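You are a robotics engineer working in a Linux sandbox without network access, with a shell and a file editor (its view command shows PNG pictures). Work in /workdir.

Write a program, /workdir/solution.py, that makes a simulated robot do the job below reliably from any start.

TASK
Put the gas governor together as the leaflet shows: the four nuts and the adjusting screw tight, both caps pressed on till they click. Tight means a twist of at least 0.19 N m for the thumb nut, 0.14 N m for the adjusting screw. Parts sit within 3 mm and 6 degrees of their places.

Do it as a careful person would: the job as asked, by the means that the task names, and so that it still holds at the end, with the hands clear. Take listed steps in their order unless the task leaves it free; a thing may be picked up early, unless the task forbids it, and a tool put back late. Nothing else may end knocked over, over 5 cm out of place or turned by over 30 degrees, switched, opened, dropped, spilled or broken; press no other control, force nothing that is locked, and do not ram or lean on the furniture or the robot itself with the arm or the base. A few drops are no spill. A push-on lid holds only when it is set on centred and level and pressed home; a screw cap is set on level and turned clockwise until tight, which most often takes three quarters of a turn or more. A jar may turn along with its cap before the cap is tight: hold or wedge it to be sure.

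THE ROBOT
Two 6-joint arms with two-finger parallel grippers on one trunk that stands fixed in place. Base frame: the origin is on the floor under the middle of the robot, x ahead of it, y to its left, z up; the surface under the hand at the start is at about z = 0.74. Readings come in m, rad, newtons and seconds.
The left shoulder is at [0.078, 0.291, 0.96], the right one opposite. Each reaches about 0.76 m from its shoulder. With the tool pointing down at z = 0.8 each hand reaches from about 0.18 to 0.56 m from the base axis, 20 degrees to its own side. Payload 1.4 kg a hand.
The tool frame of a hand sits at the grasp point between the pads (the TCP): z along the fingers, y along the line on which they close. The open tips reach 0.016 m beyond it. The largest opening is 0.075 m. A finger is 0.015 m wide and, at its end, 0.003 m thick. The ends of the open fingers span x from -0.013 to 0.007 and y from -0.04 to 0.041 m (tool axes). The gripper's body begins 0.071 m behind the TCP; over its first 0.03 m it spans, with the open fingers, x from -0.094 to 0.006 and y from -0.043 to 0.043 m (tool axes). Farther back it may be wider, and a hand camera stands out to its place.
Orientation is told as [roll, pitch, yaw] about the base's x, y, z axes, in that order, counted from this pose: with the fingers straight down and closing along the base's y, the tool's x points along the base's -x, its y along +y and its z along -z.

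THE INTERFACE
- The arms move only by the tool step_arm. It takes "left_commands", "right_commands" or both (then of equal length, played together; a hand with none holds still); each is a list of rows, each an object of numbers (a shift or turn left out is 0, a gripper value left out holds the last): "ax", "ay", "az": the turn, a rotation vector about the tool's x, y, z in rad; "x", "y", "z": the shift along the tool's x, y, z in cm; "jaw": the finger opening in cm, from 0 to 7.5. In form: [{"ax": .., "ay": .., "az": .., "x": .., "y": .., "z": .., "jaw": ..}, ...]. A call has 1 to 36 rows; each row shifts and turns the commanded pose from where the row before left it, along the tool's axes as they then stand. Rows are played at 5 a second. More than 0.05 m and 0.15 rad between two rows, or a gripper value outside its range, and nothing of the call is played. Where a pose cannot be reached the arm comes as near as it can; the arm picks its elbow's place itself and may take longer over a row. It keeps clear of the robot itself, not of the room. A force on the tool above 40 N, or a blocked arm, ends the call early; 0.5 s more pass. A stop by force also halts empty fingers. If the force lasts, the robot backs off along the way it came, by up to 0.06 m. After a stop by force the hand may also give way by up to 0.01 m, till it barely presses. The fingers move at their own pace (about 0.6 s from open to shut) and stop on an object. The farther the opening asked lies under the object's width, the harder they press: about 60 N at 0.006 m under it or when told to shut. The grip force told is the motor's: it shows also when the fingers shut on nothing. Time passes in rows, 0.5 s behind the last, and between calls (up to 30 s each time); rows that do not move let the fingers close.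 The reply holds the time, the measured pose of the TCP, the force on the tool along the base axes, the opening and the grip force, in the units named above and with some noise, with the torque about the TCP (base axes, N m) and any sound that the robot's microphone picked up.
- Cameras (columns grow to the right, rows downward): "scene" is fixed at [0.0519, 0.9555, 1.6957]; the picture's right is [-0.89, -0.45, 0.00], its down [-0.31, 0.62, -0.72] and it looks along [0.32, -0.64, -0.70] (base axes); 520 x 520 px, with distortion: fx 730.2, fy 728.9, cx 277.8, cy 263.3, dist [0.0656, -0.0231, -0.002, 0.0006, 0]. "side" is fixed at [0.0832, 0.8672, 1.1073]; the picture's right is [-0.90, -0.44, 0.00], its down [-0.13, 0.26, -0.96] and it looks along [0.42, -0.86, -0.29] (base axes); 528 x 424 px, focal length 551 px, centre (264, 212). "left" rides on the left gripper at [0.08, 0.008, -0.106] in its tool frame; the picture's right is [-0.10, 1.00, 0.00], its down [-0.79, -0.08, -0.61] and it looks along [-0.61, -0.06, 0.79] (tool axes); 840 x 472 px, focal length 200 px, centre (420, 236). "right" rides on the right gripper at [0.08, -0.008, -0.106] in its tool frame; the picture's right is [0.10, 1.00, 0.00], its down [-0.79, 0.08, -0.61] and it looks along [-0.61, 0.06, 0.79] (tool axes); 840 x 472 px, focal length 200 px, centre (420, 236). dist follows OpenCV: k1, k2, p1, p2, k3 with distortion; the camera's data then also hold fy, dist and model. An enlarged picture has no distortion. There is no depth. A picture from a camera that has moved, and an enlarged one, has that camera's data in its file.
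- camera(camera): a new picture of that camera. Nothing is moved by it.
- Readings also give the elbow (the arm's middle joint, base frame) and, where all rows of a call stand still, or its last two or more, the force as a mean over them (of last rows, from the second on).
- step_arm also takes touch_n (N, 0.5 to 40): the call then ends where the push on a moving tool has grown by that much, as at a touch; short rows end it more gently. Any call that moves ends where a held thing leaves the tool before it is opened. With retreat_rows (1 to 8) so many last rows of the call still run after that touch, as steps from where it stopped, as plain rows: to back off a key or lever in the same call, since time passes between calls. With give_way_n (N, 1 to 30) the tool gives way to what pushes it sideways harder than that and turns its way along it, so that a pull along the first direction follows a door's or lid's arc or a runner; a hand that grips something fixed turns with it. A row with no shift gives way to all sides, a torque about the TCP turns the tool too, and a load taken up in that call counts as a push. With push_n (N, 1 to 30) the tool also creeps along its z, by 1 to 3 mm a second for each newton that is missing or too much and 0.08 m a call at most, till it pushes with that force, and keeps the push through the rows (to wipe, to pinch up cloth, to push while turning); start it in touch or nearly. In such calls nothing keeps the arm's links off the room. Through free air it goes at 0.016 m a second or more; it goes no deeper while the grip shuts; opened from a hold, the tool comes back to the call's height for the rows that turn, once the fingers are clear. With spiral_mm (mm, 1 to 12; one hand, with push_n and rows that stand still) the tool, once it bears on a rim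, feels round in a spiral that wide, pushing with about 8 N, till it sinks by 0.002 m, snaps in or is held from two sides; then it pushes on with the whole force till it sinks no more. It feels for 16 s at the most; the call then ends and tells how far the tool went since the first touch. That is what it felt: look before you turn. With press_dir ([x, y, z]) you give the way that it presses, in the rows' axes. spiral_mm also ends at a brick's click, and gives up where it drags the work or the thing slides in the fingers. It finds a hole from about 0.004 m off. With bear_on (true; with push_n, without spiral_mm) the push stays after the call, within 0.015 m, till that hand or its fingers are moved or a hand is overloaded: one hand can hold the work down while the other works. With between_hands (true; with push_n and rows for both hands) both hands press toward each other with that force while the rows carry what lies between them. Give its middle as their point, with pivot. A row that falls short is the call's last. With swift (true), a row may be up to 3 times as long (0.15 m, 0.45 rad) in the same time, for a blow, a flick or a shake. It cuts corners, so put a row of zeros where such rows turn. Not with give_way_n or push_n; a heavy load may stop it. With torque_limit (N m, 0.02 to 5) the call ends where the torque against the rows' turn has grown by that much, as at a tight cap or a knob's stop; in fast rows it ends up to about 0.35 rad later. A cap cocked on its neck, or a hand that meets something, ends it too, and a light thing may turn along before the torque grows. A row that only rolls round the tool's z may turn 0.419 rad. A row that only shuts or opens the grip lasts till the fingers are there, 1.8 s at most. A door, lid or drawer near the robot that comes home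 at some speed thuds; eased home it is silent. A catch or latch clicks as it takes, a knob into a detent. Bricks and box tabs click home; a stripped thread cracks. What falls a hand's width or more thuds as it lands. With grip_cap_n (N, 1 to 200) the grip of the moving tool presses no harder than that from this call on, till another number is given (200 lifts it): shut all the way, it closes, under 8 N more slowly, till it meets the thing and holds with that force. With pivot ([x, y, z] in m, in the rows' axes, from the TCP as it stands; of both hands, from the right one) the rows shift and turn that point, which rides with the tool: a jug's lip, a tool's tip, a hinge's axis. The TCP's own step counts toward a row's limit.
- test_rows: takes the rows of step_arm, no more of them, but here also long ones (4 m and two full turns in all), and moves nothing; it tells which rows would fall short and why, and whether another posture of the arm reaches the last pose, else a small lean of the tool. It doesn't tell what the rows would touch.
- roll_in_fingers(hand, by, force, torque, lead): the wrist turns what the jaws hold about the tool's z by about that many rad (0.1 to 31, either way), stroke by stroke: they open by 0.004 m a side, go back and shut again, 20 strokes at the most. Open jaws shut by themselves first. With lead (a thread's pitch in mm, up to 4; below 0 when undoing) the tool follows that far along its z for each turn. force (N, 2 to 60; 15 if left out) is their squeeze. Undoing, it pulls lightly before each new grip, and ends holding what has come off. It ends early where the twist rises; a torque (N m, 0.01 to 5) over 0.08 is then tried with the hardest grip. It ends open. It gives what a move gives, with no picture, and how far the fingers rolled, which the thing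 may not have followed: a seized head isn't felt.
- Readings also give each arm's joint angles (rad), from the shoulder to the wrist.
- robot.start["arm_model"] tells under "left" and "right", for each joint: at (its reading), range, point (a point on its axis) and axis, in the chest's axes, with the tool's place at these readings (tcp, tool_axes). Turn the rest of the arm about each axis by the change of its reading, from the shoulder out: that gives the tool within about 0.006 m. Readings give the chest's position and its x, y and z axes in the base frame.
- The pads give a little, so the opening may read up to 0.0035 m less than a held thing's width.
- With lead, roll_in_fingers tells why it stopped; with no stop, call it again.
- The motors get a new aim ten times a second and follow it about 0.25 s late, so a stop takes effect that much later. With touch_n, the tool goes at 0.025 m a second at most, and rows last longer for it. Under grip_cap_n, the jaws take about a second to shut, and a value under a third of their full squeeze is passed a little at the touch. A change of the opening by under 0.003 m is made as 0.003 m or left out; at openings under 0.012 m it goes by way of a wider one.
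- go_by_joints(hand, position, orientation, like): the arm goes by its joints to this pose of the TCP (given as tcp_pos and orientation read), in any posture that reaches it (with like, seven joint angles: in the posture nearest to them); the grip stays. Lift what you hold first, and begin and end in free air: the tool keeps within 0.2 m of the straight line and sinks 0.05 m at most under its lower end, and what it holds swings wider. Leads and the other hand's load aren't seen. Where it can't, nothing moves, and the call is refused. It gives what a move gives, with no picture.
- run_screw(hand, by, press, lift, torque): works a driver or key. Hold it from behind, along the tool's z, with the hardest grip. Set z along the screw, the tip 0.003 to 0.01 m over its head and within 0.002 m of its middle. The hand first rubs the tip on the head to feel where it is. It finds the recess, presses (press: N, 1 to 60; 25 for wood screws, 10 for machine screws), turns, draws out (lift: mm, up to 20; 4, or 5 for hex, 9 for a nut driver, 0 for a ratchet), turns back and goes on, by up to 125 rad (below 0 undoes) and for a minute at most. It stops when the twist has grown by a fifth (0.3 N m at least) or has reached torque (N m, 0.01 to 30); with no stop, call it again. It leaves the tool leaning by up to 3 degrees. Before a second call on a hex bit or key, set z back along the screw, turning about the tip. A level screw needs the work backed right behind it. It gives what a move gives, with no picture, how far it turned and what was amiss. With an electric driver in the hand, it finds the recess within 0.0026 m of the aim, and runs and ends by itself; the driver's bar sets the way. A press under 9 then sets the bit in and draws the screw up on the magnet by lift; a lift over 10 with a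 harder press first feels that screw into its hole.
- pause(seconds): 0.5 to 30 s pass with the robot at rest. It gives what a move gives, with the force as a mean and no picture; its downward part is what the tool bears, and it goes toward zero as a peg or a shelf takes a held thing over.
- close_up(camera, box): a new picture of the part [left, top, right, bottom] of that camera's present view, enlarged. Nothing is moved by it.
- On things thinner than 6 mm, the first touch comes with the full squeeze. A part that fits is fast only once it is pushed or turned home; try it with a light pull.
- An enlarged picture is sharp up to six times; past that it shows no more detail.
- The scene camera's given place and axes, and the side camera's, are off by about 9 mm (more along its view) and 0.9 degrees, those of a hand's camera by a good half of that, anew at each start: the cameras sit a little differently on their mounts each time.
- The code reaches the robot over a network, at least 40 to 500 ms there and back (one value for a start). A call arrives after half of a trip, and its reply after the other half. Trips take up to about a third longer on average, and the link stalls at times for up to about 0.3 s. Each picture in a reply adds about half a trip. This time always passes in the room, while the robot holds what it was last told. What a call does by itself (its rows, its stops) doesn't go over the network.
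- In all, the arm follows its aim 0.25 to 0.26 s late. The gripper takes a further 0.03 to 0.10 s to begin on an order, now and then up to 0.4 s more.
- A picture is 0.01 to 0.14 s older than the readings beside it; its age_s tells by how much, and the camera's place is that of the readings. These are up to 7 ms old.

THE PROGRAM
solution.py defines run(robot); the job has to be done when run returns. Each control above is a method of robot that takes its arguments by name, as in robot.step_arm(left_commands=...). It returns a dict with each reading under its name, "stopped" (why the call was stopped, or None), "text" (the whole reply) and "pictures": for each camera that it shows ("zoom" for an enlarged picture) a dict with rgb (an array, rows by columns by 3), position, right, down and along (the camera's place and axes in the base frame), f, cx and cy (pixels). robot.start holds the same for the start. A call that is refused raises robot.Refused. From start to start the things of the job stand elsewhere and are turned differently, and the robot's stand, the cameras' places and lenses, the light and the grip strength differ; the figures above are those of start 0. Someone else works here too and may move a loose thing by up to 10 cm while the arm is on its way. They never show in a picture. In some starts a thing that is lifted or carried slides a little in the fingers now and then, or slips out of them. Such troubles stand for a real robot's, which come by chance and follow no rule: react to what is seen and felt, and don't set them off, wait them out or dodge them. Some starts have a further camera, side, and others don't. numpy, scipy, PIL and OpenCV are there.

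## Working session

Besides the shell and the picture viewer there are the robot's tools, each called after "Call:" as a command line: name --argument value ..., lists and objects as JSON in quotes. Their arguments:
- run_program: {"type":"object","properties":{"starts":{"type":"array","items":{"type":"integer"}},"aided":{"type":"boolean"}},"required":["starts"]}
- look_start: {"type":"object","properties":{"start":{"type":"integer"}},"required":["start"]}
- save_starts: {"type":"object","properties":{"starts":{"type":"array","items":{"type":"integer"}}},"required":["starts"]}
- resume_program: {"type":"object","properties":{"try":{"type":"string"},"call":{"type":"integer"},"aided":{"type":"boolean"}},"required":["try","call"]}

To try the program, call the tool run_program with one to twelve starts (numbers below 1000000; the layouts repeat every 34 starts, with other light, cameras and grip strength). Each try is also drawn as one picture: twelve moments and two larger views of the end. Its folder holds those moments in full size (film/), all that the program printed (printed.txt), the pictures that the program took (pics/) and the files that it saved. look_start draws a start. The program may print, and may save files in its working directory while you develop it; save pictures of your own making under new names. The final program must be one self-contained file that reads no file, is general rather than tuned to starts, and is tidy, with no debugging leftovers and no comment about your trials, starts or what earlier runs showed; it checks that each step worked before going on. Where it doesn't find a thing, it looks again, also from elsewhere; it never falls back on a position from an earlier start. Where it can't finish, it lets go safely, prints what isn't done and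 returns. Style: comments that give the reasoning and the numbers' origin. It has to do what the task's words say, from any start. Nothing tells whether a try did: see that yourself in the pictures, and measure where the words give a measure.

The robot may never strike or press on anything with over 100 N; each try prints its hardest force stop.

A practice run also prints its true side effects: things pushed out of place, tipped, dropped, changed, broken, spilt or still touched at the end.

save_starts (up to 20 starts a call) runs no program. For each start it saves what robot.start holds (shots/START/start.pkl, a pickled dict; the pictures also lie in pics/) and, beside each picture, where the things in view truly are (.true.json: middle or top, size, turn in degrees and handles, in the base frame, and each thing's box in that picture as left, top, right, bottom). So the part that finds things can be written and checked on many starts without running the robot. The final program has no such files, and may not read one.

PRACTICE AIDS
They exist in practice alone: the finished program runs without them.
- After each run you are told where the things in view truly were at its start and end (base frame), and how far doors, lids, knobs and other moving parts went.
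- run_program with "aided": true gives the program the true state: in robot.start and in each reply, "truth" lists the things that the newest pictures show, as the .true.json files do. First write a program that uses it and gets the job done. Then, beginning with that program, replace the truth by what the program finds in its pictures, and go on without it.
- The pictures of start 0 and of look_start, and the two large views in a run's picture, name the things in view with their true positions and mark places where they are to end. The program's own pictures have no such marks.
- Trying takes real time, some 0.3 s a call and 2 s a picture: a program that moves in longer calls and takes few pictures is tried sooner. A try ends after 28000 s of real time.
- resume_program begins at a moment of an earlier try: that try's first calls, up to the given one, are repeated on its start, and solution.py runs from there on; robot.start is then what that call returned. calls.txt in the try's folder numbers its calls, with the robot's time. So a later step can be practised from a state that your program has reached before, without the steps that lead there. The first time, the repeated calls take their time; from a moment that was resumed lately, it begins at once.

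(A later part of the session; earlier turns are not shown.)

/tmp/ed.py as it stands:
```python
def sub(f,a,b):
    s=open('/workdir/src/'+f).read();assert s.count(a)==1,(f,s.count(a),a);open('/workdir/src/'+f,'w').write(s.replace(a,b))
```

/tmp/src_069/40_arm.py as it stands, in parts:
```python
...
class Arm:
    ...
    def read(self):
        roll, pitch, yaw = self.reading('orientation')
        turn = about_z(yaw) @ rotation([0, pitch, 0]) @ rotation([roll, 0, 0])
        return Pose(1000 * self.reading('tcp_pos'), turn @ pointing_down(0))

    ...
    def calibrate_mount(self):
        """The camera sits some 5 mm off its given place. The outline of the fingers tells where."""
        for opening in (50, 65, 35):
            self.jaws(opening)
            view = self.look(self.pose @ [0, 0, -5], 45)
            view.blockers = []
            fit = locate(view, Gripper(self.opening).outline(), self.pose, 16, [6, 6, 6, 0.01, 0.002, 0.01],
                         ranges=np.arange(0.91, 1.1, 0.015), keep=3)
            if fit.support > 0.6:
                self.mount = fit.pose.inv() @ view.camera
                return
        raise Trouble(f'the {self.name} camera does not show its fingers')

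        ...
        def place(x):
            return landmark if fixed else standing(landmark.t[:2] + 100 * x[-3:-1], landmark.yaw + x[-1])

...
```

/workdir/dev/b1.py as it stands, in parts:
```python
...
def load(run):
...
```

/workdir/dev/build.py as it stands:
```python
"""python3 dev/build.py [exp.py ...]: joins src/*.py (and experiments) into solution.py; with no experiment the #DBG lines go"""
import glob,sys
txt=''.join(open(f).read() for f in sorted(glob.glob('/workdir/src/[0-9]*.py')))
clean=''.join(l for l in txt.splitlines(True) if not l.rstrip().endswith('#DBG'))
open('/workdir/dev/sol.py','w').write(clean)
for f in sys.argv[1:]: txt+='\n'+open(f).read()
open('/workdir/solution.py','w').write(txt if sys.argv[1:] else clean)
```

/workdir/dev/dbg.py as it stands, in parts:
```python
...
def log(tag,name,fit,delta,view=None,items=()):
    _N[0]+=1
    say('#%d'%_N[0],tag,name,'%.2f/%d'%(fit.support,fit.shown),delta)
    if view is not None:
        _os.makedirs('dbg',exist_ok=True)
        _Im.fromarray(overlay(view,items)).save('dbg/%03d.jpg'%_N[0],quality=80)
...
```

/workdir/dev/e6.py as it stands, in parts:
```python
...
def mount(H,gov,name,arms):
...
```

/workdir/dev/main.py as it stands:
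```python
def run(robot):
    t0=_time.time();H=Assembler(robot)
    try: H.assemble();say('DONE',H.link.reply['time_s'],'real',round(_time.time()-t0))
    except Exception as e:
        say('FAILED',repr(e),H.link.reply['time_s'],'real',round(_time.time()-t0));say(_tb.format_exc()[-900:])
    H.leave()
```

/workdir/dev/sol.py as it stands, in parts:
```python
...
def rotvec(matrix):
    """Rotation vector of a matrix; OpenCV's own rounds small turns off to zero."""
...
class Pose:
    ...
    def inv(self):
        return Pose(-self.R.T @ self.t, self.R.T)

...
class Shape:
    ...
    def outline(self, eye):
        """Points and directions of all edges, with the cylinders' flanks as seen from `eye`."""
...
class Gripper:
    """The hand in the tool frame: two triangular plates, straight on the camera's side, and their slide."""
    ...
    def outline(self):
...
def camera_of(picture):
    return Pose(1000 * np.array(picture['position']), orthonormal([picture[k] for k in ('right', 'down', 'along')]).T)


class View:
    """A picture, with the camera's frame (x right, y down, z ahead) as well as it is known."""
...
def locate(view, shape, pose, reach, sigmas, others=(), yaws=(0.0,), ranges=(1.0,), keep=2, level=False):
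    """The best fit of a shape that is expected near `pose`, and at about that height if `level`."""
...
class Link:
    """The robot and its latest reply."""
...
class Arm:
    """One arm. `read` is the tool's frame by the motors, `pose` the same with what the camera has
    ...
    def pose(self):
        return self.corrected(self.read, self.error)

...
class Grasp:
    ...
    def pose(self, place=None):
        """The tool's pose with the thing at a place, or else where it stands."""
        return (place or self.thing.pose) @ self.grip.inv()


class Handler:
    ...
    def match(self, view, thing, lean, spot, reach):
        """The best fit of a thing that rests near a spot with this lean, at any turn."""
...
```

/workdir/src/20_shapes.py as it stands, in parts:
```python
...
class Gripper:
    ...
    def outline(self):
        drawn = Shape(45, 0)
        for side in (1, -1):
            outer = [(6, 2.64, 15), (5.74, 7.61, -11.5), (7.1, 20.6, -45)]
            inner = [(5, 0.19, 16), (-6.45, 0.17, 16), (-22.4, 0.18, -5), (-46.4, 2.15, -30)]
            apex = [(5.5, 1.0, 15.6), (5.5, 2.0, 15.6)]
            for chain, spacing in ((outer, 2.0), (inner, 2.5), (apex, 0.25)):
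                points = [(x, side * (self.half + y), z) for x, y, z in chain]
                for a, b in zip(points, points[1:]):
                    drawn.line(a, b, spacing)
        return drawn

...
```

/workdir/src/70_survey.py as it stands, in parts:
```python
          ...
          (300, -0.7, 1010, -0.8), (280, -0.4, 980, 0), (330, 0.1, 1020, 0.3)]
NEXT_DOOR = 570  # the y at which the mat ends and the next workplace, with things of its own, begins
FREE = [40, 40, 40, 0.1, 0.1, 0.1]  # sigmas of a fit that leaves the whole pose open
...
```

View /tmp/m.png

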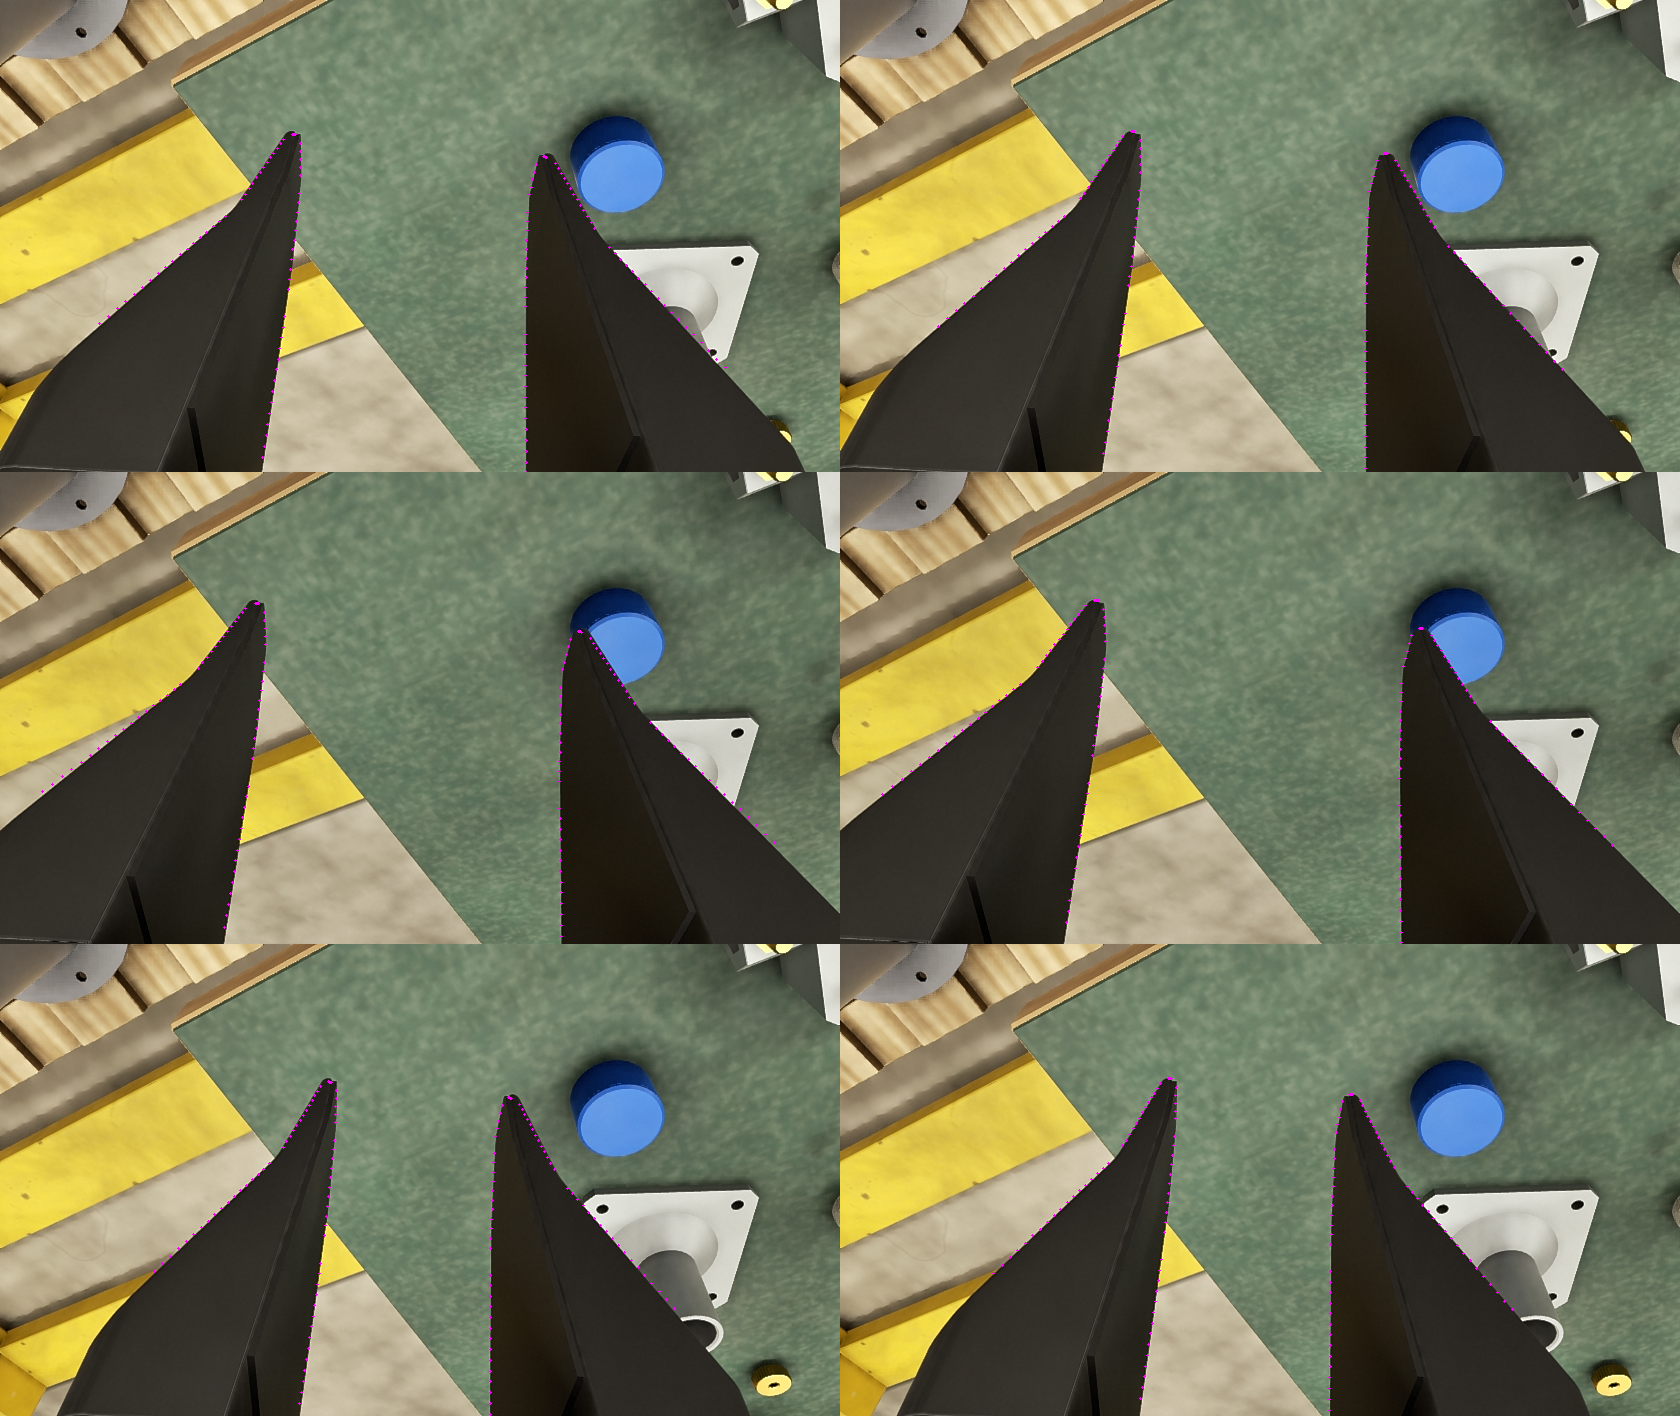

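```bash
cd /workdir/dev && cat > q23.py <<'EOF'
import sys,json,pickle,glob
from sol import *
from PIL import Image
np.set_printoptions(precision=2,suppress=True,linewidth=190,floatmode='fixed')
def arms(f):
    st=pickle.load(open(f,'rb'))
    class R: start=st
    return [Arm(Link(R),n) for n in ('left','right')]
for f in sorted(glob.glob('../shots/*/start.pkl'))[:4]:
    a=arms(f); print(f,a[0].mount.t,np.degrees(rotvec(a[0].mount.R)),a[0].lens)
A=arms('../shots/198/start.pkl');rows=[]
for d in sorted(glob.glob('../runs/067_start*')+glob.glob('../runs/069_start*')+glob.glob('../runs/071_start*')):
    zs=sorted(glob.glob(d+'/pics/*_zoom.json'),key=lambda s:int(s.split('/')[-1].split('_')[0]))[:2]
    for z,arm in zip(zs,A):
        p=json.load(open(z));p['rgb']=np.array(Image.open(z[:-4]+'png').convert('RGB'))
        if p['position'][1]*arm.side<0: print('skip',z);continue
        cam=camera_of(p);pose=cam@arm.mount.inv();out=[]
        for sig in ([6,6,6,.01,.002,.01],[6,6,6,.01,.01,.01],[6,6,6,.03,.03,.03]):
            v=View(p,cam);sh=Gripper(50).outline()
            fit=locate(v,sh,pose,16,sig,ranges=np.arange(.91,1.1,.015),keep=3)
            e=pose.inv()@fit.pose
            out.append(np.r_[fit.support,e.t,np.degrees(rotvec(e.R))])
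        rows.append(out);print(d[8:],arm.name[0],*out)
rows=np.array(rows);print(rows.mean(0));print(rows.std(0));print(rows[:,:,0].min(0))
EOF
time python3 q23.py
```

```text
../shots/0/start.pkl [  80.02    6.91 -106.45] [-28.42 -31.35  91.81] {'f': 200.3, 'cx': 420.0, 'cy': 236.0}
../shots/1/start.pkl [  80.43    7.59 -106.19] [-28.40 -31.48  91.65] {'f': 200.3, 'cx': 420.0, 'cy': 236.0}
../shots/10/start.pkl [  80.58    8.41 -106.54] [-28.39 -31.43  91.67] {'f': 200.3, 'cx': 420.0, 'cy': 236.0}
../shots/11/start.pkl [  78.68    8.01 -106.42] [-28.50 -31.45  91.60] {'f': 200.3, 'cx': 420.0, 'cy': 236.0}
067_start170 l [  0.90   9.27  -2.74 -12.59   0.09   0.10  -0.01] [  0.90   9.29  -2.74 -12.58   0.10   0.17   0.01] [  0.90   9.29  -2.74 -12.58   0.10   0.17   0.01]
067_start170 r [ 0.92  3.45 -1.46 -6.48  0.02  0.11  0.05] [ 0.93  3.48 -1.45 -6.42  0.02  0.22  0.07] [ 0.93  3.48 -1.45 -6.42  0.02  0.23  0.06]
067_start172 l [ 0.82 -0.34  6.53  3.79 -0.01  0.31  0.12] [ 0.94 -0.23  6.54  3.92  0.00  0.69  0.13] [ 0.94 -0.22  6.54  3.92  0.01  0.71  0.14]
067_start172 r [  0.64   5.32  -0.56 -10.07  -0.14   0.21  -0.21] [ 0.92  5.53 -0.68 -9.97 -0.37  1.04 -0.50] [ 0.92  5.53 -0.69 -9.95 -0.39  1.08 -0.54]
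067_start174 l [ 0.93  1.60  0.33 -0.47 -0.08 -0.01  0.19] [ 0.92  1.60  0.33 -0.47 -0.08 -0.02  0.18] [ 0.93  1.59  0.34 -0.47 -0.08 -0.02  0.19]
067_start174 r [ 0.79  6.34  3.24 -3.80  0.36  0.28 -0.10] [ 0.89  6.42  3.21 -3.63  0.28  0.69 -0.20] [ 0.89  6.43  3.21 -3.63  0.28  0.72 -0.20]
067_start176 l [ 0.93 -4.97  1.96  2.81  0.39 -0.13 -0.45] [ 0.94 -5.00  1.95  2.80  0.38 -0.23 -0.46] [ 0.94 -5.01  1.95  2.80  0.38 -0.24 -0.47]
067_start176 r [ 0.89 -7.21  1.28  7.98  0.34  0.09 -0.34] [ 0.89 -7.18  1.28  8.05  0.34  0.22 -0.35] [ 0.89 -7.17  1.28  8.06  0.33  0.24 -0.36]
067_start178 l [ 0.87 -4.90  1.90  4.96 -0.12  0.17 -0.07] [ 0.90 -4.84  1.89  5.02 -0.12  0.36 -0.07] [ 0.90 -4.84  1.89  5.03 -0.12  0.37 -0.07]
067_start178 r [ 0.78 -2.01 -1.19  1.35 -0.02  0.30  0.00] [ 0.93 -1.88 -1.22  1.47 -0.06  0.76 -0.06] [ 0.93 -1.87 -1.22  1.47 -0.06  0.78 -0.06]
067_start180 l [ 0.87  7.63  1.90  0.07 -0.07  0.18  0.20] [ 0.90  7.67  1.91  0.17 -0.05  0.38  0.22] [ 0.90  7.68  1.91  0.17 -0.04  0.40  0.23]
067_start180 r [ 0.91  0.82 -3.49 -1.96 -0.01  0.08  0.27] [ 0.91  0.84 -3.49 -1.92 -0.01  0.16  0.26] [ 0.91  0.85 -3.48 -1.92 -0.01  0.17  0.27]
067_start182 l [ 0.78 -4.02  1.33 -4.81 -0.14  0.14 -0.30] [ 0.80 -3.99  1.35 -4.66 -0.12  0.39 -0.23] [ 0.81 -3.96  1.35 -4.68 -0.13  0.41 -0.24]
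067_start182 r [ 0.81 -0.43  2.62 -0.83 -0.35  0.20 -0.53] [ 0.86 -0.37  2.61 -0.73 -0.37  0.46 -0.57] [ 0.86 -0.37  2.60 -0.72 -0.39  0.49 -0.60]
067_start184 l [ 0.80  7.07  0.91 -9.92  0.21  0.31 -0.52] [ 0.92  7.16  0.93 -9.78  0.27  0.69 -0.46] [ 0.92  7.17  0.92 -9.78  0.26  0.72 -0.49]
067_start184 r [ 0.91 -4.60  0.68  5.89  0.23 -0.15  0.10] [ 0.92 -4.64  0.68  5.88  0.23 -0.26  0.10] [ 0.92 -4.64  0.68  5.88  0.23 -0.27  0.11]
067_start186 l [ 0.77  8.29  0.35 -3.31 -0.10  0.27  0.22] [ 0.90  8.39  0.38 -3.15  0.02  0.75  0.34] [ 0.90  8.39  0.39 -3.13  0.02  0.77  0.35]
067_start186 r [ 0.91  1.36 -0.47 -4.62  0.28  0.03  0.04] [ 0.91  1.37 -0.47 -4.61  0.28  0.05  0.04] [ 0.91  1.37 -0.46 -4.61  0.29  0.05  0.05]
067_start194 l [ 0.81 -0.49  1.88 -1.38  0.29  0.11 -0.12] [ 0.82 -0.43  1.92 -1.37  0.30  0.26 -0.06] [ 0.83 -0.42  1.92 -1.37  0.30  0.28 -0.06]
067_start194 r [ 0.77 -7.78  2.97  0.99 -0.30  0.19 -0.30] [ 0.86 -7.67  2.99  1.17 -0.31  0.60 -0.26] [ 0.86 -7.66  2.99  1.17 -0.31  0.63 -0.28]
067_start196 l [  0.74  12.72  -0.67 -11.24  -0.09   0.25  -0.05] [  0.90  12.79  -0.62 -11.07   0.13   0.79   0.14] [  0.90  12.80  -0.61 -11.06   0.13   0.82   0.16]
067_start196 r [ 0.71  0.87  3.51  3.85 -0.49  0.21  0.48] [ 0.86  1.01  3.45  3.97 -0.66  0.80  0.28] [ 0.87  1.03  3.45  3.98 -0.67  0.84  0.27]
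067_start200 l [ 0.87  2.08  3.62  0.86 -0.20  0.19 -0.49] [ 0.90  2.13  3.63  0.97 -0.18  0.39 -0.45] [ 0.90  2.14  3.62  0.96 -0.19  0.40 -0.48]
067_start200 r [ 0.92  1.66  1.54 -7.75  0.37  0.13  0.12] [ 0.93  1.68  1.54 -7.74  0.37  0.22  0.12] [ 0.93  1.68  1.54 -7.74  0.37  0.22  0.12]
069_start171 l [ 0.80  4.63 -1.54 -4.77  0.22  0.23  0.05] [ 0.89  4.70 -1.52 -4.56  0.28  0.62  0.16] [ 0.89  4.70 -1.51 -4.55  0.29  0.65  0.18]
069_start171 r [ 0.80  4.51  0.64 -7.07  0.26  0.26 -0.14] [ 0.90  4.58  0.62 -6.86  0.20  0.67 -0.23] [ 0.89  4.59  0.62 -6.85  0.20  0.69 -0.24]
069_start173 l [ 0.88 -2.95  2.23 10.55 -0.75  0.21 -0.10] [ 0.91 -2.89  2.24 10.62 -0.72  0.43 -0.07] [ 0.91 -2.88  2.24 10.63 -0.73  0.45 -0.08]
069_start173 r [ 0.85  3.79 -7.20  4.05  0.27  0.28 -0.23] [ 0.92  3.85 -7.19  4.17  0.28  0.56 -0.21] [ 0.92  3.86 -7.19  4.19  0.28  0.58 -0.21]
069_start175 l [ 0.83  5.66 -2.53 -0.56 -0.04  0.27  0.30] [ 0.90  5.72 -2.50 -0.51  0.02  0.53  0.39] [ 0.90  5.73 -2.50 -0.51  0.03  0.54  0.41]
069_start175 r [ 0.79 -3.11 -2.07 12.44  0.74  0.29 -0.20] [ 0.93 -2.99 -2.09 12.64  0.69  0.78 -0.28] [ 0.93 -2.99 -2.09 12.64  0.70  0.81 -0.27]
069_start177 l [ 0.76  0.38  2.21  2.65 -0.26  0.32 -0.36] [ 0.92  0.52  2.22  2.77 -0.23  0.81 -0.32] [ 0.92  0.53  2.21  2.78 -0.23  0.84 -0.32]
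069_start177 r [ 0.89 -2.96  2.14 -8.89  0.11 -0.17 -0.13] [ 0.91 -3.01  2.15 -8.90  0.12 -0.32 -0.10] [ 0.91 -3.01  2.14 -8.91  0.11 -0.32 -0.11]
069_start179 l [ 0.85  2.35 -4.42  7.85  0.57  0.24  0.32] [ 0.91  2.41 -4.41  7.96  0.61  0.50  0.38] [ 0.91  2.41 -4.40  7.97  0.63  0.52  0.41]
069_start179 r [ 0.85 -4.96  2.79  3.98  0.19  0.18  0.21] [ 0.89 -4.90  2.78  4.14  0.17  0.45  0.17] [ 0.89 -4.90  2.78  4.15  0.17  0.48  0.17]
069_start181 l [ 0.91 -3.05 -0.36 -3.84  0.27 -0.02 -0.31] [ 0.91 -3.06 -0.35 -3.85  0.27 -0.05 -0.31] [ 0.91 -3.06 -0.36 -3.86  0.27 -0.06 -0.32]
069_start181 r [ 0.89  6.77  2.00 -3.92  0.21  0.08 -0.12] [ 0.89  6.79  2.00 -3.89  0.20  0.15 -0.14] [ 0.89  6.79  2.00 -3.89  0.20  0.15 -0.13]
069_start183 l [ 0.83  3.41 -0.12  3.32  0.12  0.27 -0.21] [ 0.92  3.49 -0.10  3.44  0.16  0.59 -0.14] [ 0.92  3.49 -0.10  3.46  0.17  0.62 -0.13]
069_start183 r [ 0.75 -6.35  3.61  6.32 -0.05  0.25  0.47] [ 0.91 -6.21  3.58  6.51 -0.13  0.84  0.35] [ 0.91 -6.20  3.58  6.52 -0.13  0.87  0.35]
069_start185 l [ 0.88 -3.67  1.92 -2.15 -0.13 -0.26  0.62] [ 0.93 -3.74  1.92 -2.18 -0.12 -0.47  0.63] [ 0.93 -3.74  1.93 -2.19 -0.11 -0.49  0.66]
069_start185 r [ 0.85 -6.13  0.25  4.49 -0.24  0.23  0.05] [ 0.92 -6.06  0.25  4.64 -0.27  0.54  0.02] [ 0.92 -6.06  0.25  4.65 -0.27  0.55  0.02]
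069_start187 l [ 0.75  1.75  2.80 -4.73 -0.19  0.25  0.14] [ 0.92  1.89  2.79 -4.63 -0.27  0.74  0.12] [ 0.93  1.89  2.79 -4.62 -0.27  0.76  0.12]
069_start187 r [ 0.81 -2.23 -1.39  3.16  0.44  0.24  0.52] [ 0.90 -2.14 -1.38  3.39  0.41  0.66  0.51] [ 0.90 -2.13 -1.38  3.40  0.41  0.69  0.53]
069_start188 l [ 0.91  5.01 -1.13 -5.20 -0.31  0.16 -0.27] [ 0.92  5.05 -1.12 -5.18 -0.30  0.27 -0.25] [ 0.92  5.05 -1.12 -5.19 -0.31  0.28 -0.26]
069_start188 r [  0.82  -0.37   0.67 -10.99  -0.42   0.25  -0.54] [  0.93  -0.27   0.66 -10.83  -0.42   0.64  -0.56] [  0.93  -0.27   0.65 -10.82  -0.44   0.66  -0.58]
069_start189 l [ 0.89 -7.56 -0.42  9.31  0.18  0.21  0.00] [ 0.93 -7.50 -0.41  9.35  0.19  0.42  0.03] [ 0.93 -7.50 -0.41  9.36  0.19  0.44  0.04]
069_start189 r [ 0.93 -7.82  0.36  8.99 -0.60  0.06  0.08] [ 0.93 -7.80  0.36  8.99 -0.60  0.11  0.07] [ 0.93 -7.80  0.36  8.99 -0.61  0.11  0.07]
069_start190 l [ 0.91 -3.85 -0.66  5.99 -0.38  0.06 -0.01] [ 0.91 -3.84 -0.66  6.01 -0.38  0.13 -0.01] [ 0.91 -3.83 -0.66  6.01 -0.39  0.13 -0.01]
069_start190 r [ 0.86 -5.73  4.09 -0.81  0.23  0.18 -0.45] [ 0.90 -5.67  4.07 -0.71  0.21  0.42 -0.51] [ 0.91 -5.67  4.06 -0.70  0.20  0.44 -0.53]
071_start171 l [ 0.80  4.63 -1.54 -4.78  0.22  0.24  0.05] [ 0.89  4.70 -1.52 -4.56  0.28  0.63  0.16] [ 0.89  4.70 -1.51 -4.54  0.29  0.66  0.17]
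071_start171 r [ 0.80  4.51  0.65 -7.07  0.27  0.26 -0.13] [ 0.90  4.59  0.62 -6.86  0.20  0.68 -0.23] [ 0.90  4.60  0.62 -6.84  0.20  0.72 -0.23]
071_start179 l [ 0.85  2.35 -4.43  7.86  0.57  0.24  0.32] [ 0.91  2.41 -4.42  7.96  0.61  0.50  0.38] [ 0.91  2.41 -4.41  7.98  0.62  0.52  0.41]
071_start179 r [ 0.85 -4.96  2.79  3.99  0.19  0.18  0.21] [ 0.89 -4.90  2.78  4.13  0.18  0.44  0.18] [ 0.89 -4.90  2.78  4.15  0.18  0.47  0.18]
071_start181 l [ 0.91 -3.05 -0.36 -3.83  0.26 -0.02 -0.32] [ 0.91 -3.05 -0.36 -3.85  0.26 -0.03 -0.32] [ 0.91 -3.05 -0.36 -3.85  0.26 -0.04 -0.33]
071_start181 r [ 0.89  6.78  2.00 -3.93  0.21  0.08 -0.12] [ 0.89  6.79  2.00 -3.89  0.20  0.15 -0.14] [ 0.89  6.79  2.00 -3.89  0.21  0.15 -0.13]
071_start191 l [ 0.89 -2.78  0.81 -2.02 -0.04  0.21  0.09] [ 0.93 -2.72  0.82 -1.92 -0.03  0.44  0.10] [ 0.93 -2.71  0.81 -1.91 -0.03  0.46  0.10]
071_start191 r [ 0.89 -4.58  0.63  2.00  0.70  0.16  0.18] [ 0.91 -4.53  0.63  2.07  0.69  0.33  0.17] [ 0.91 -4.52  0.63  2.07  0.70  0.35  0.18]
071_start192 l [ 0.78 -0.99  2.97 -0.10 -0.38  0.27 -0.29] [ 0.90 -0.89  2.99  0.14 -0.33  0.75 -0.20] [ 0.89 -0.88  2.99  0.16 -0.33  0.78 -0.22]
071_start192 r [ 0.78 -1.53  5.23  9.03 -0.52  0.26  0.34] [ 0.92 -1.44  5.19  9.13 -0.64  0.72  0.19] [ 0.92 -1.43  5.19  9.13 -0.65  0.74  0.18]
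071_start193 l [0.81 0.86 4.12 6.33 0.07 0.30 0.24] [0.92 0.95 4.13 6.45 0.10 0.67 0.28] [0.92 0.96 4.13 6.46 0.10 0.69 0.30]
071_start193 r [ 0.89  4.41 -4.88 -4.65  0.06  0.14  0.31] [ 0.90  4.43 -4.88 -4.55  0.07  0.28  0.31] [ 0.90  4.44 -4.87 -4.54  0.07  0.30  0.34]
071_start195 l [ 0.84  0.52 -0.85  4.34  0.42  0.25  0.39] [ 0.92  0.59 -0.83  4.47  0.47  0.57  0.48] [ 0.93  0.59 -0.82  4.48  0.48  0.59  0.51]
071_start195 r [ 0.73 10.76  1.41 -3.13  0.36  0.21 -0.35] [ 0.91 10.85  1.29 -3.06  0.02  0.84 -0.69] [ 0.91 10.85  1.28 -3.05 -0.00  0.87 -0.73]
071_start197 l [ 0.87  1.51 -5.66 -5.20 -0.40  0.16 -0.13] [ 0.89  1.55 -5.64 -5.15 -0.38  0.31 -0.07] [ 0.89  1.55 -5.64 -5.15 -0.38  0.32 -0.08]
071_start197 r [ 0.90  1.54 -1.80 -2.63  0.54  0.21 -0.05] [ 0.93  1.59 -1.80 -2.58  0.53  0.38 -0.07] [ 0.93  1.60 -1.80 -2.58  0.54  0.39 -0.06]
071_start198 l [ 0.72  5.74  0.43 -1.71 -0.05  0.27  0.02] [ 0.92  5.91  0.49 -1.62  0.11  0.90  0.19] [ 0.92  5.92  0.50 -1.61  0.12  0.93  0.21]
071_start198 r [ 0.57  1.04 -0.53  1.97  0.08  0.14  0.29] [ 0.91  1.48 -0.65  2.07 -0.13  1.37  0.00] [ 0.92  1.49 -0.65  2.09 -0.14  1.42  0.00]
071_start199 l [ 0.89  2.84 -2.62 -4.41 -0.04  0.16 -0.31] [ 0.92  2.87 -2.61 -4.36 -0.02  0.31 -0.28] [ 0.92  2.88 -2.61 -4.36 -0.03  0.32 -0.29]
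071_start199 r [ 0.93 -2.79 -1.94 -2.31  0.66 -0.02 -0.12] [ 0.93 -2.80 -1.94 -2.31  0.66 -0.04 -0.12] [ 0.93 -2.80 -1.94 -2.31  0.67 -0.04 -0.11]
071_start200 l [ 0.87  2.08  3.62  0.86 -0.20  0.19 -0.49] [ 0.90  2.13  3.63  0.97 -0.18  0.40 -0.45] [ 0.90  2.14  3.62  0.96 -0.19  0.41 -0.48]
071_start200 r [ 0.92  1.66  1.54 -7.76  0.37  0.13  0.13] [ 0.93  1.69  1.54 -7.74  0.37  0.22  0.12] [ 0.93  1.69  1.54 -7.75  0.37  0.22  0.13]
071_start201 l [ 0.81 -6.20 -1.07  4.94  0.01  0.24  0.28] [ 0.89 -6.10 -1.07  5.08  0.05  0.62  0.32] [ 0.89 -6.10 -1.06  5.09  0.06  0.64  0.33]
071_start201 r [ 0.89  2.63  0.93 -7.99  0.20  0.12 -0.26] [ 0.90  2.67  0.93 -7.92  0.19  0.26 -0.27] [ 0.90  2.67  0.93 -7.91  0.19  0.27 -0.28]
[[ 0.84  0.50  0.44 -0.51  0.06  0.17 -0.02]
 [ 0.91  0.57  0.43 -0.42  0.06  0.43 -0.03]
 [ 0.91  0.57  0.43 -0.41  0.06  0.45 -0.03]]
[[0.07 4.73 2.53 5.77 0.31 0.12 0.28]
 [0.02 4.73 2.53 5.77 0.32 0.33 0.29]
 [0.02 4.73 2.53 5.77 0.33 0.34 0.30]]
[0.57 0.80 0.81]
real	0m9.147s
user	0m8.981s
sys	0m0.223s
```

```bash
cd /workdir && python3 - <<'EOF'
exec(open('/tmp/ed.py').read())
sub('20_shapes.py','''            outer = [(6, 2.64, 15), (5.74, 7.61, -11.5), (7.1, 20.6, -45)]
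            inner = [(5, 0.19, 16), (-6.45, 0.17, 16), (-22.4, 0.18, -5), (-46.4, 2.15, -30)]
            apex = [(5.5, 1.0, 15.6), (5.5, 2.0, 15.6)]
''','''            outer = [(6.19, 2.64, 15.04), (5.72, 7.61, -11.46), (6.81, 20.6, -44.97)]
            inner = [(5.2, 0.19, 16.05), (-6.25, 0.17, 16.14), (-22.37, 0.18, -4.73), (-46.57, 2.15, -29.54)]
            apex = [(5.69, 1.0, 15.65), (5.69, 2.0, 15.65)]
''')
sub('40_arm.py','''self.pose, 16, [6, 6, 6, 0.01, 0.002, 0.01],
                         ranges=np.arange(0.91, 1.1, 0.015), keep=3)''','''self.pose, 22, [6, 6, 6, 0.01, 0.01, 0.01],
                         ranges=np.arange(0.865, 1.15, 0.015), keep=3)''')
sub('40_arm.py','"""The camera sits some 5 mm off its given place. The outline of the fingers tells where."""','"""The camera sits some 5 mm and 0.5 degrees off its given place. The fingers\' outline tells where."""')
EOF
python3 dev/build.py; cd dev; sed -i 's/for sig in (\[6,6,6,.01,.002,.01\],\[6,6,6,.01,.01,.01\],\[6,6,6,.03,.03,.03\])/for sig in ([6,6,6,.01,.01,.01],)/; s/pose,16,sig,ranges=np.arange(.91,1.1,.015)/pose,22,sig,ranges=np.arange(.865,1.15,.015)/' q23.py; python3 q23.py | tail -4; cd ..
grep -H "examine" runs/06[0-9]_start*/log.txt runs/071*/log.txt runs/05[0-9]_start*/log.txt 2>/dev/null | python3 -c "
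import sys,re
rows=[]
for l in sys.stdin:
    m=re.match(r'runs/(\S+)/log.txt:#(\d+) examine (.*) (\d\.\d+)/(\d+) \[(.*)\]',l)
    if not m: continue
    v=[float(x) for x in m[6].split()]
    rows.append((m[1],int(m[2]),m[3],float(m[4]),v))
print(len(rows))
for r in rows:
    if r[3]<0.56 and r[3]>0.33 and r[1]<45: print(r)
"
```

```text
071_start201 r [ 0.90  2.60  0.93 -8.00  0.20 -0.18 -0.26]
[[ 0.91  0.50  0.43 -0.50  0.06 -0.00 -0.03]]
[[0.02 4.73 2.53 5.77 0.32 0.33 0.29]]
[0.81]
1453
('062_start152', 26, 'thumb nut', 0.48, [338.28, -144.61, 740.06, 0.15, 0.42, 0.48])
('063_start26', 27, 'thumb nut', 0.54, [219.18, -252.55, 740.45, 0.07, 0.35, 0.54])
('066_start26', 26, 'thumb nut', 0.51, [216.51, -253.37, 740.46, 0.07, 0.29, 0.51])
('066_start60', 27, 'thumb nut', 0.52, [216.51, -253.56, 740.33, 0.1, 0.37, 0.52])
('067_start172', 27, 'thumb nut', 0.48, [304.22, -89.67, 741.83, 0.12, 0.31, 0.48])
('067_start186', 19, 'valve spindle', 0.54, [444.23, 170.77, 742.64, 0.11, 0.42, 0.54])
('067_start186', 24, 'thumb nut', 0.54, [399.01, -142.85, 739.55, 0.11, 0.31, 0.54])
('067_start186', 25, 'thumb nut', 0.44, [339.03, -145.93, 738.41, 0.07, 0.38, 0.44])
('067_start196', 25, 'thumb nut', 0.55, [216.95, -253.49, 740.02, 0.07, 0.3, 0.55])
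('067_start200', 44, 'thumb nut', 0.46, [511.17, 512.64, 742.74, 0.1, 0.46, 0.46])
('055_start71', 19, 'spring', 0.53, [406.84, 368.31, 738.76, 0.45, 0.46, 0.53])
('058_start118', 24, 'dust cap', 0.36, [646.24, -33.4, 739.25, 0.05, 0.34, 0.36])
('058_start118', 26, 'thumb nut', 0.55, [398.03, -141.41, 740.97, 0.2, 0.25, 0.55])
('058_start118', 27, 'thumb nut', 0.47, [338.43, -144.84, 740.29, 0.35, 0.32, 0.47])
```

```bash
cd /workdir && python3 - <<'EOF'
exec(open('/tmp/ed.py').read())
sub('70_survey.py','''NEXT_DOOR = 570  # the y at which the mat ends and the next workplace, with things of its own, begins''','''NEXT_DOOR = 570  # things that are farther to the side than this most likely belong to the next workplace''')
EOF
grep -H "sight spring" runs/071*/log.txt | sed 's/runs.071_start//; s/.log.txt:/ /' | awk '{printf "%s %s %s %s %s | ", $1,$2,$4,$5,$6} NR%4==0{print ""}'; echo; grep -h twists runs/071*/log.txt | sed 's/.*\[//; s/\]//' | awk '{print $NF}' | sort -n | uniq -c | tr '\n' ' '; echo; grep -A12 -B25 "does not sit right" runs/071_start179/log.txt | cut -c1-170
```

```text
171 #110 spring 0.60/136 [ | 171 #117 spring 0.65/107 [-0.14 | 171 #121 spring button 0.60/132 | 171 #134 spring button 0.74/118 | 
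179 #121 spring 0.66/135 [-0.14 | 179 #133 spring 0.75/106 [-0.05 | 179 #137 spring button 0.69/132 | 179 #145 spring button 0.79/133 | 
181 #85 spring 0.67/135 [ | 181 #92 spring 0.73/113 [ | 181 #98 spring button 0.66/132 | 181 #106 spring button 0.67/60 | 
191 #95 spring 0.66/136 [-0.04 | 191 #102 spring 0.71/117 [-0.08 | 191 #107 spring button 0.72/132 | 191 #120 spring button 0.82/122 | 
192 #92 spring 0.60/135 [ | 192 #99 spring 0.74/106 [ | 192 #103 spring button 0.58/133 | 192 #121 spring button 0.66/133 | 
193 #92 spring 0.54/136 [-0.02 | 193 #99 spring 0.73/111 [-0.42 | 193 #105 spring button 0.67/132 | 193 #118 spring button 0.68/114 | 
195 #115 spring 0.65/135 [ | 195 #127 spring 0.68/75 [ | 195 #133 spring button 0.76/132 | 195 #146 spring button 0.78/133 | 
197 #85 spring 0.67/136 [ | 197 #92 spring 0.51/102 [-1.07 | 197 #96 spring button 0.74/133 | 197 #113 spring button 0.81/133 | 
199 #93 spring 0.24/135 [ | 199 #95 spring 0.67/135 [ | 199 #107 spring 0.77/101 [-0.08 | 199 #111 spring button 0.69/132 | 
199 #129 spring button 0.81/126 | 200 #78 spring 0.59/136 [-0.45 | 200 #89 spring 0.69/102 [-0.70 | 200 #93 spring button 0.61/132 | 
200 #101 spring button 0.68/133 | 201 #93 spring 0.69/136 [-0.16 | 201 #100 spring 0.73/102 [-0.30 | 201 #104 spring button 0.74/132 | 
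201 #117 spring button 0.60/94 | 
      1 0.15       1 0.16       1 0.21       1 0.24       1 0.25       2 0.26       3 0.27       1 0.28      12 0.31       8 0.32      12 0.33       6 0.34       1 0.35       3 0.36       4 0.37       1 0.38       1 0.40       1 0.42 
#91 observe diaphragm 0.55/307 [-0.46  0.87  0.32  0.18]
t685 r lower p [409.43 -77.77 762.12] F [-1.00 -0.40  0.90] w39.1 g0 
t691 r shut p [410.71 -78.85 762.23] F [2.60 1.30 1.20] w23.2 g16 
#92 inspect diaphragm 0.60/274 [-1.68 -0.43  0.47  0.17 -0.11  0.03]
#93 inspect diaphragm 0.42/275 [ 0.86 -0.07  0.46 -0.16  0.37 -2.58]
#94 observe body 0.59/661 [ 1.48 -0.73 -0.53 -0.71]
#95 observe body 0.59/665 [-0.07  0.11 -0.02 -0.01]
#96 inspect diaphragm 0.56/276 [-0.51 -0.01  1.07  0.15 -0.69  0.32]
#97 observe body 0.75/125 [-0.61  2.82  0.09  0.26]
#98 observe body 0.79/105 [ 0.67 -0.18  0.50 -0.06]
#99 observe body 0.76/110 [-0.04  0.15  0.18  0.01]
  sink [ 0.16 -0.07  3.72] [ 0.40  0.80 -0.70] 
  sink [-0.43 -0.31  1.24] [-0.60 -1.90 -0.90] 
  sink [-0.81 -0.58 -0.48] [1.30 3.40 1.60] !
TRUE diaphragm [-3.00  0.00 70.00] seat 46 tilt 0 rel 90 body [315.00  53.00] -90.0
#100 observe body 0.79/106 [ 1.21 -0.10 -0.16 -0.16]
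#101 caught diaphragm 0.64/309 [-2.93  0.15 69.33  0.47]
TRUE diaphragm [-3.00  1.00 70.00] seat 46 tilt 0 rel 90 body [315.00  53.00] -90.0
TRUE diaphragm [-1.00  0.00 46.00] seat 46 tilt 0 rel 90 body [315.00  53.00] -90.0
#102 observe body 0.48/147 [-1.65  1.70  4.30  0.25]
#103 caught diaphragm 0.14/331 [12.88  2.43 69.97  0.29]
t766 r lower p [315.03  55.39 823.34] F [-0.20  1.10  0.10] w0.0 g4 
t768 r lower p [314.97  55.07 822.41] F [-0.10  0.50  2.90] w0.0 g4 stopped in row 2 (right hand): the force on the tool changed
t769 r lower p [314.88  55.07 822.51] F [-0.90  1.30  0.90] w0.0 g4 stopped in row 2 (right hand): the force on the tool changed
pressed diaphragm 5 -5.3
TROUBLE the diaphragm does not sit right 771.6
surveyed 826.6 [('spring', [618.0, 205.0]), ('spring button', [583.0, 66.0]), ('cover', [482.0, 77.0]), ('thumb nut', [371.0, -170.0]), ('thumb nut', [574.0, -127.0]), ('
#104 caught diaphragm 0.60/347 [ 0.94 -1.37 42.90  1.01]
STEP diaphragm 833.6
#105 observe body 0.48/611 [-1.45 -2.90 -4.86  0.24]
t848 l lower p [312.49  53.36 822.41] F [ 0.60 -1.00  0.80] w0.0 g8 stopped in row 23 (left hand): the force on the tool changed
t850 l lower p [312.99  54.06 823.22] F [-0.70  0.10  0.80] w0.0 g8 stopped in row 4 (left hand): the force on the tool changed 
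pressed diaphragm 5 0.3
TRUE diaphragm [-1.00  0.00 46.00] seat 46 tilt 0 rel 90 body [315.00  53.00] -90.0
#106 observe body 0.47/602 [-0.59 -1.43 -0.43 -0.31]
#107 sight diaphragm 0.72/315 [-0.37 -0.10 46.60 46.00  0.60]
STEP spring 853.9
shift spring [617.52 204.70] [470.00 250.00] 0 0 left 43
```

```bash
cd /workdir && python3 dev/build.py dev/dbg.py dev/main.py && python3 -c "import ast;ast.parse(open('solution.py').read())" && rm -rf /tmp/src_072 && cp -r src /tmp/src_072
```

```text
(no output)
```

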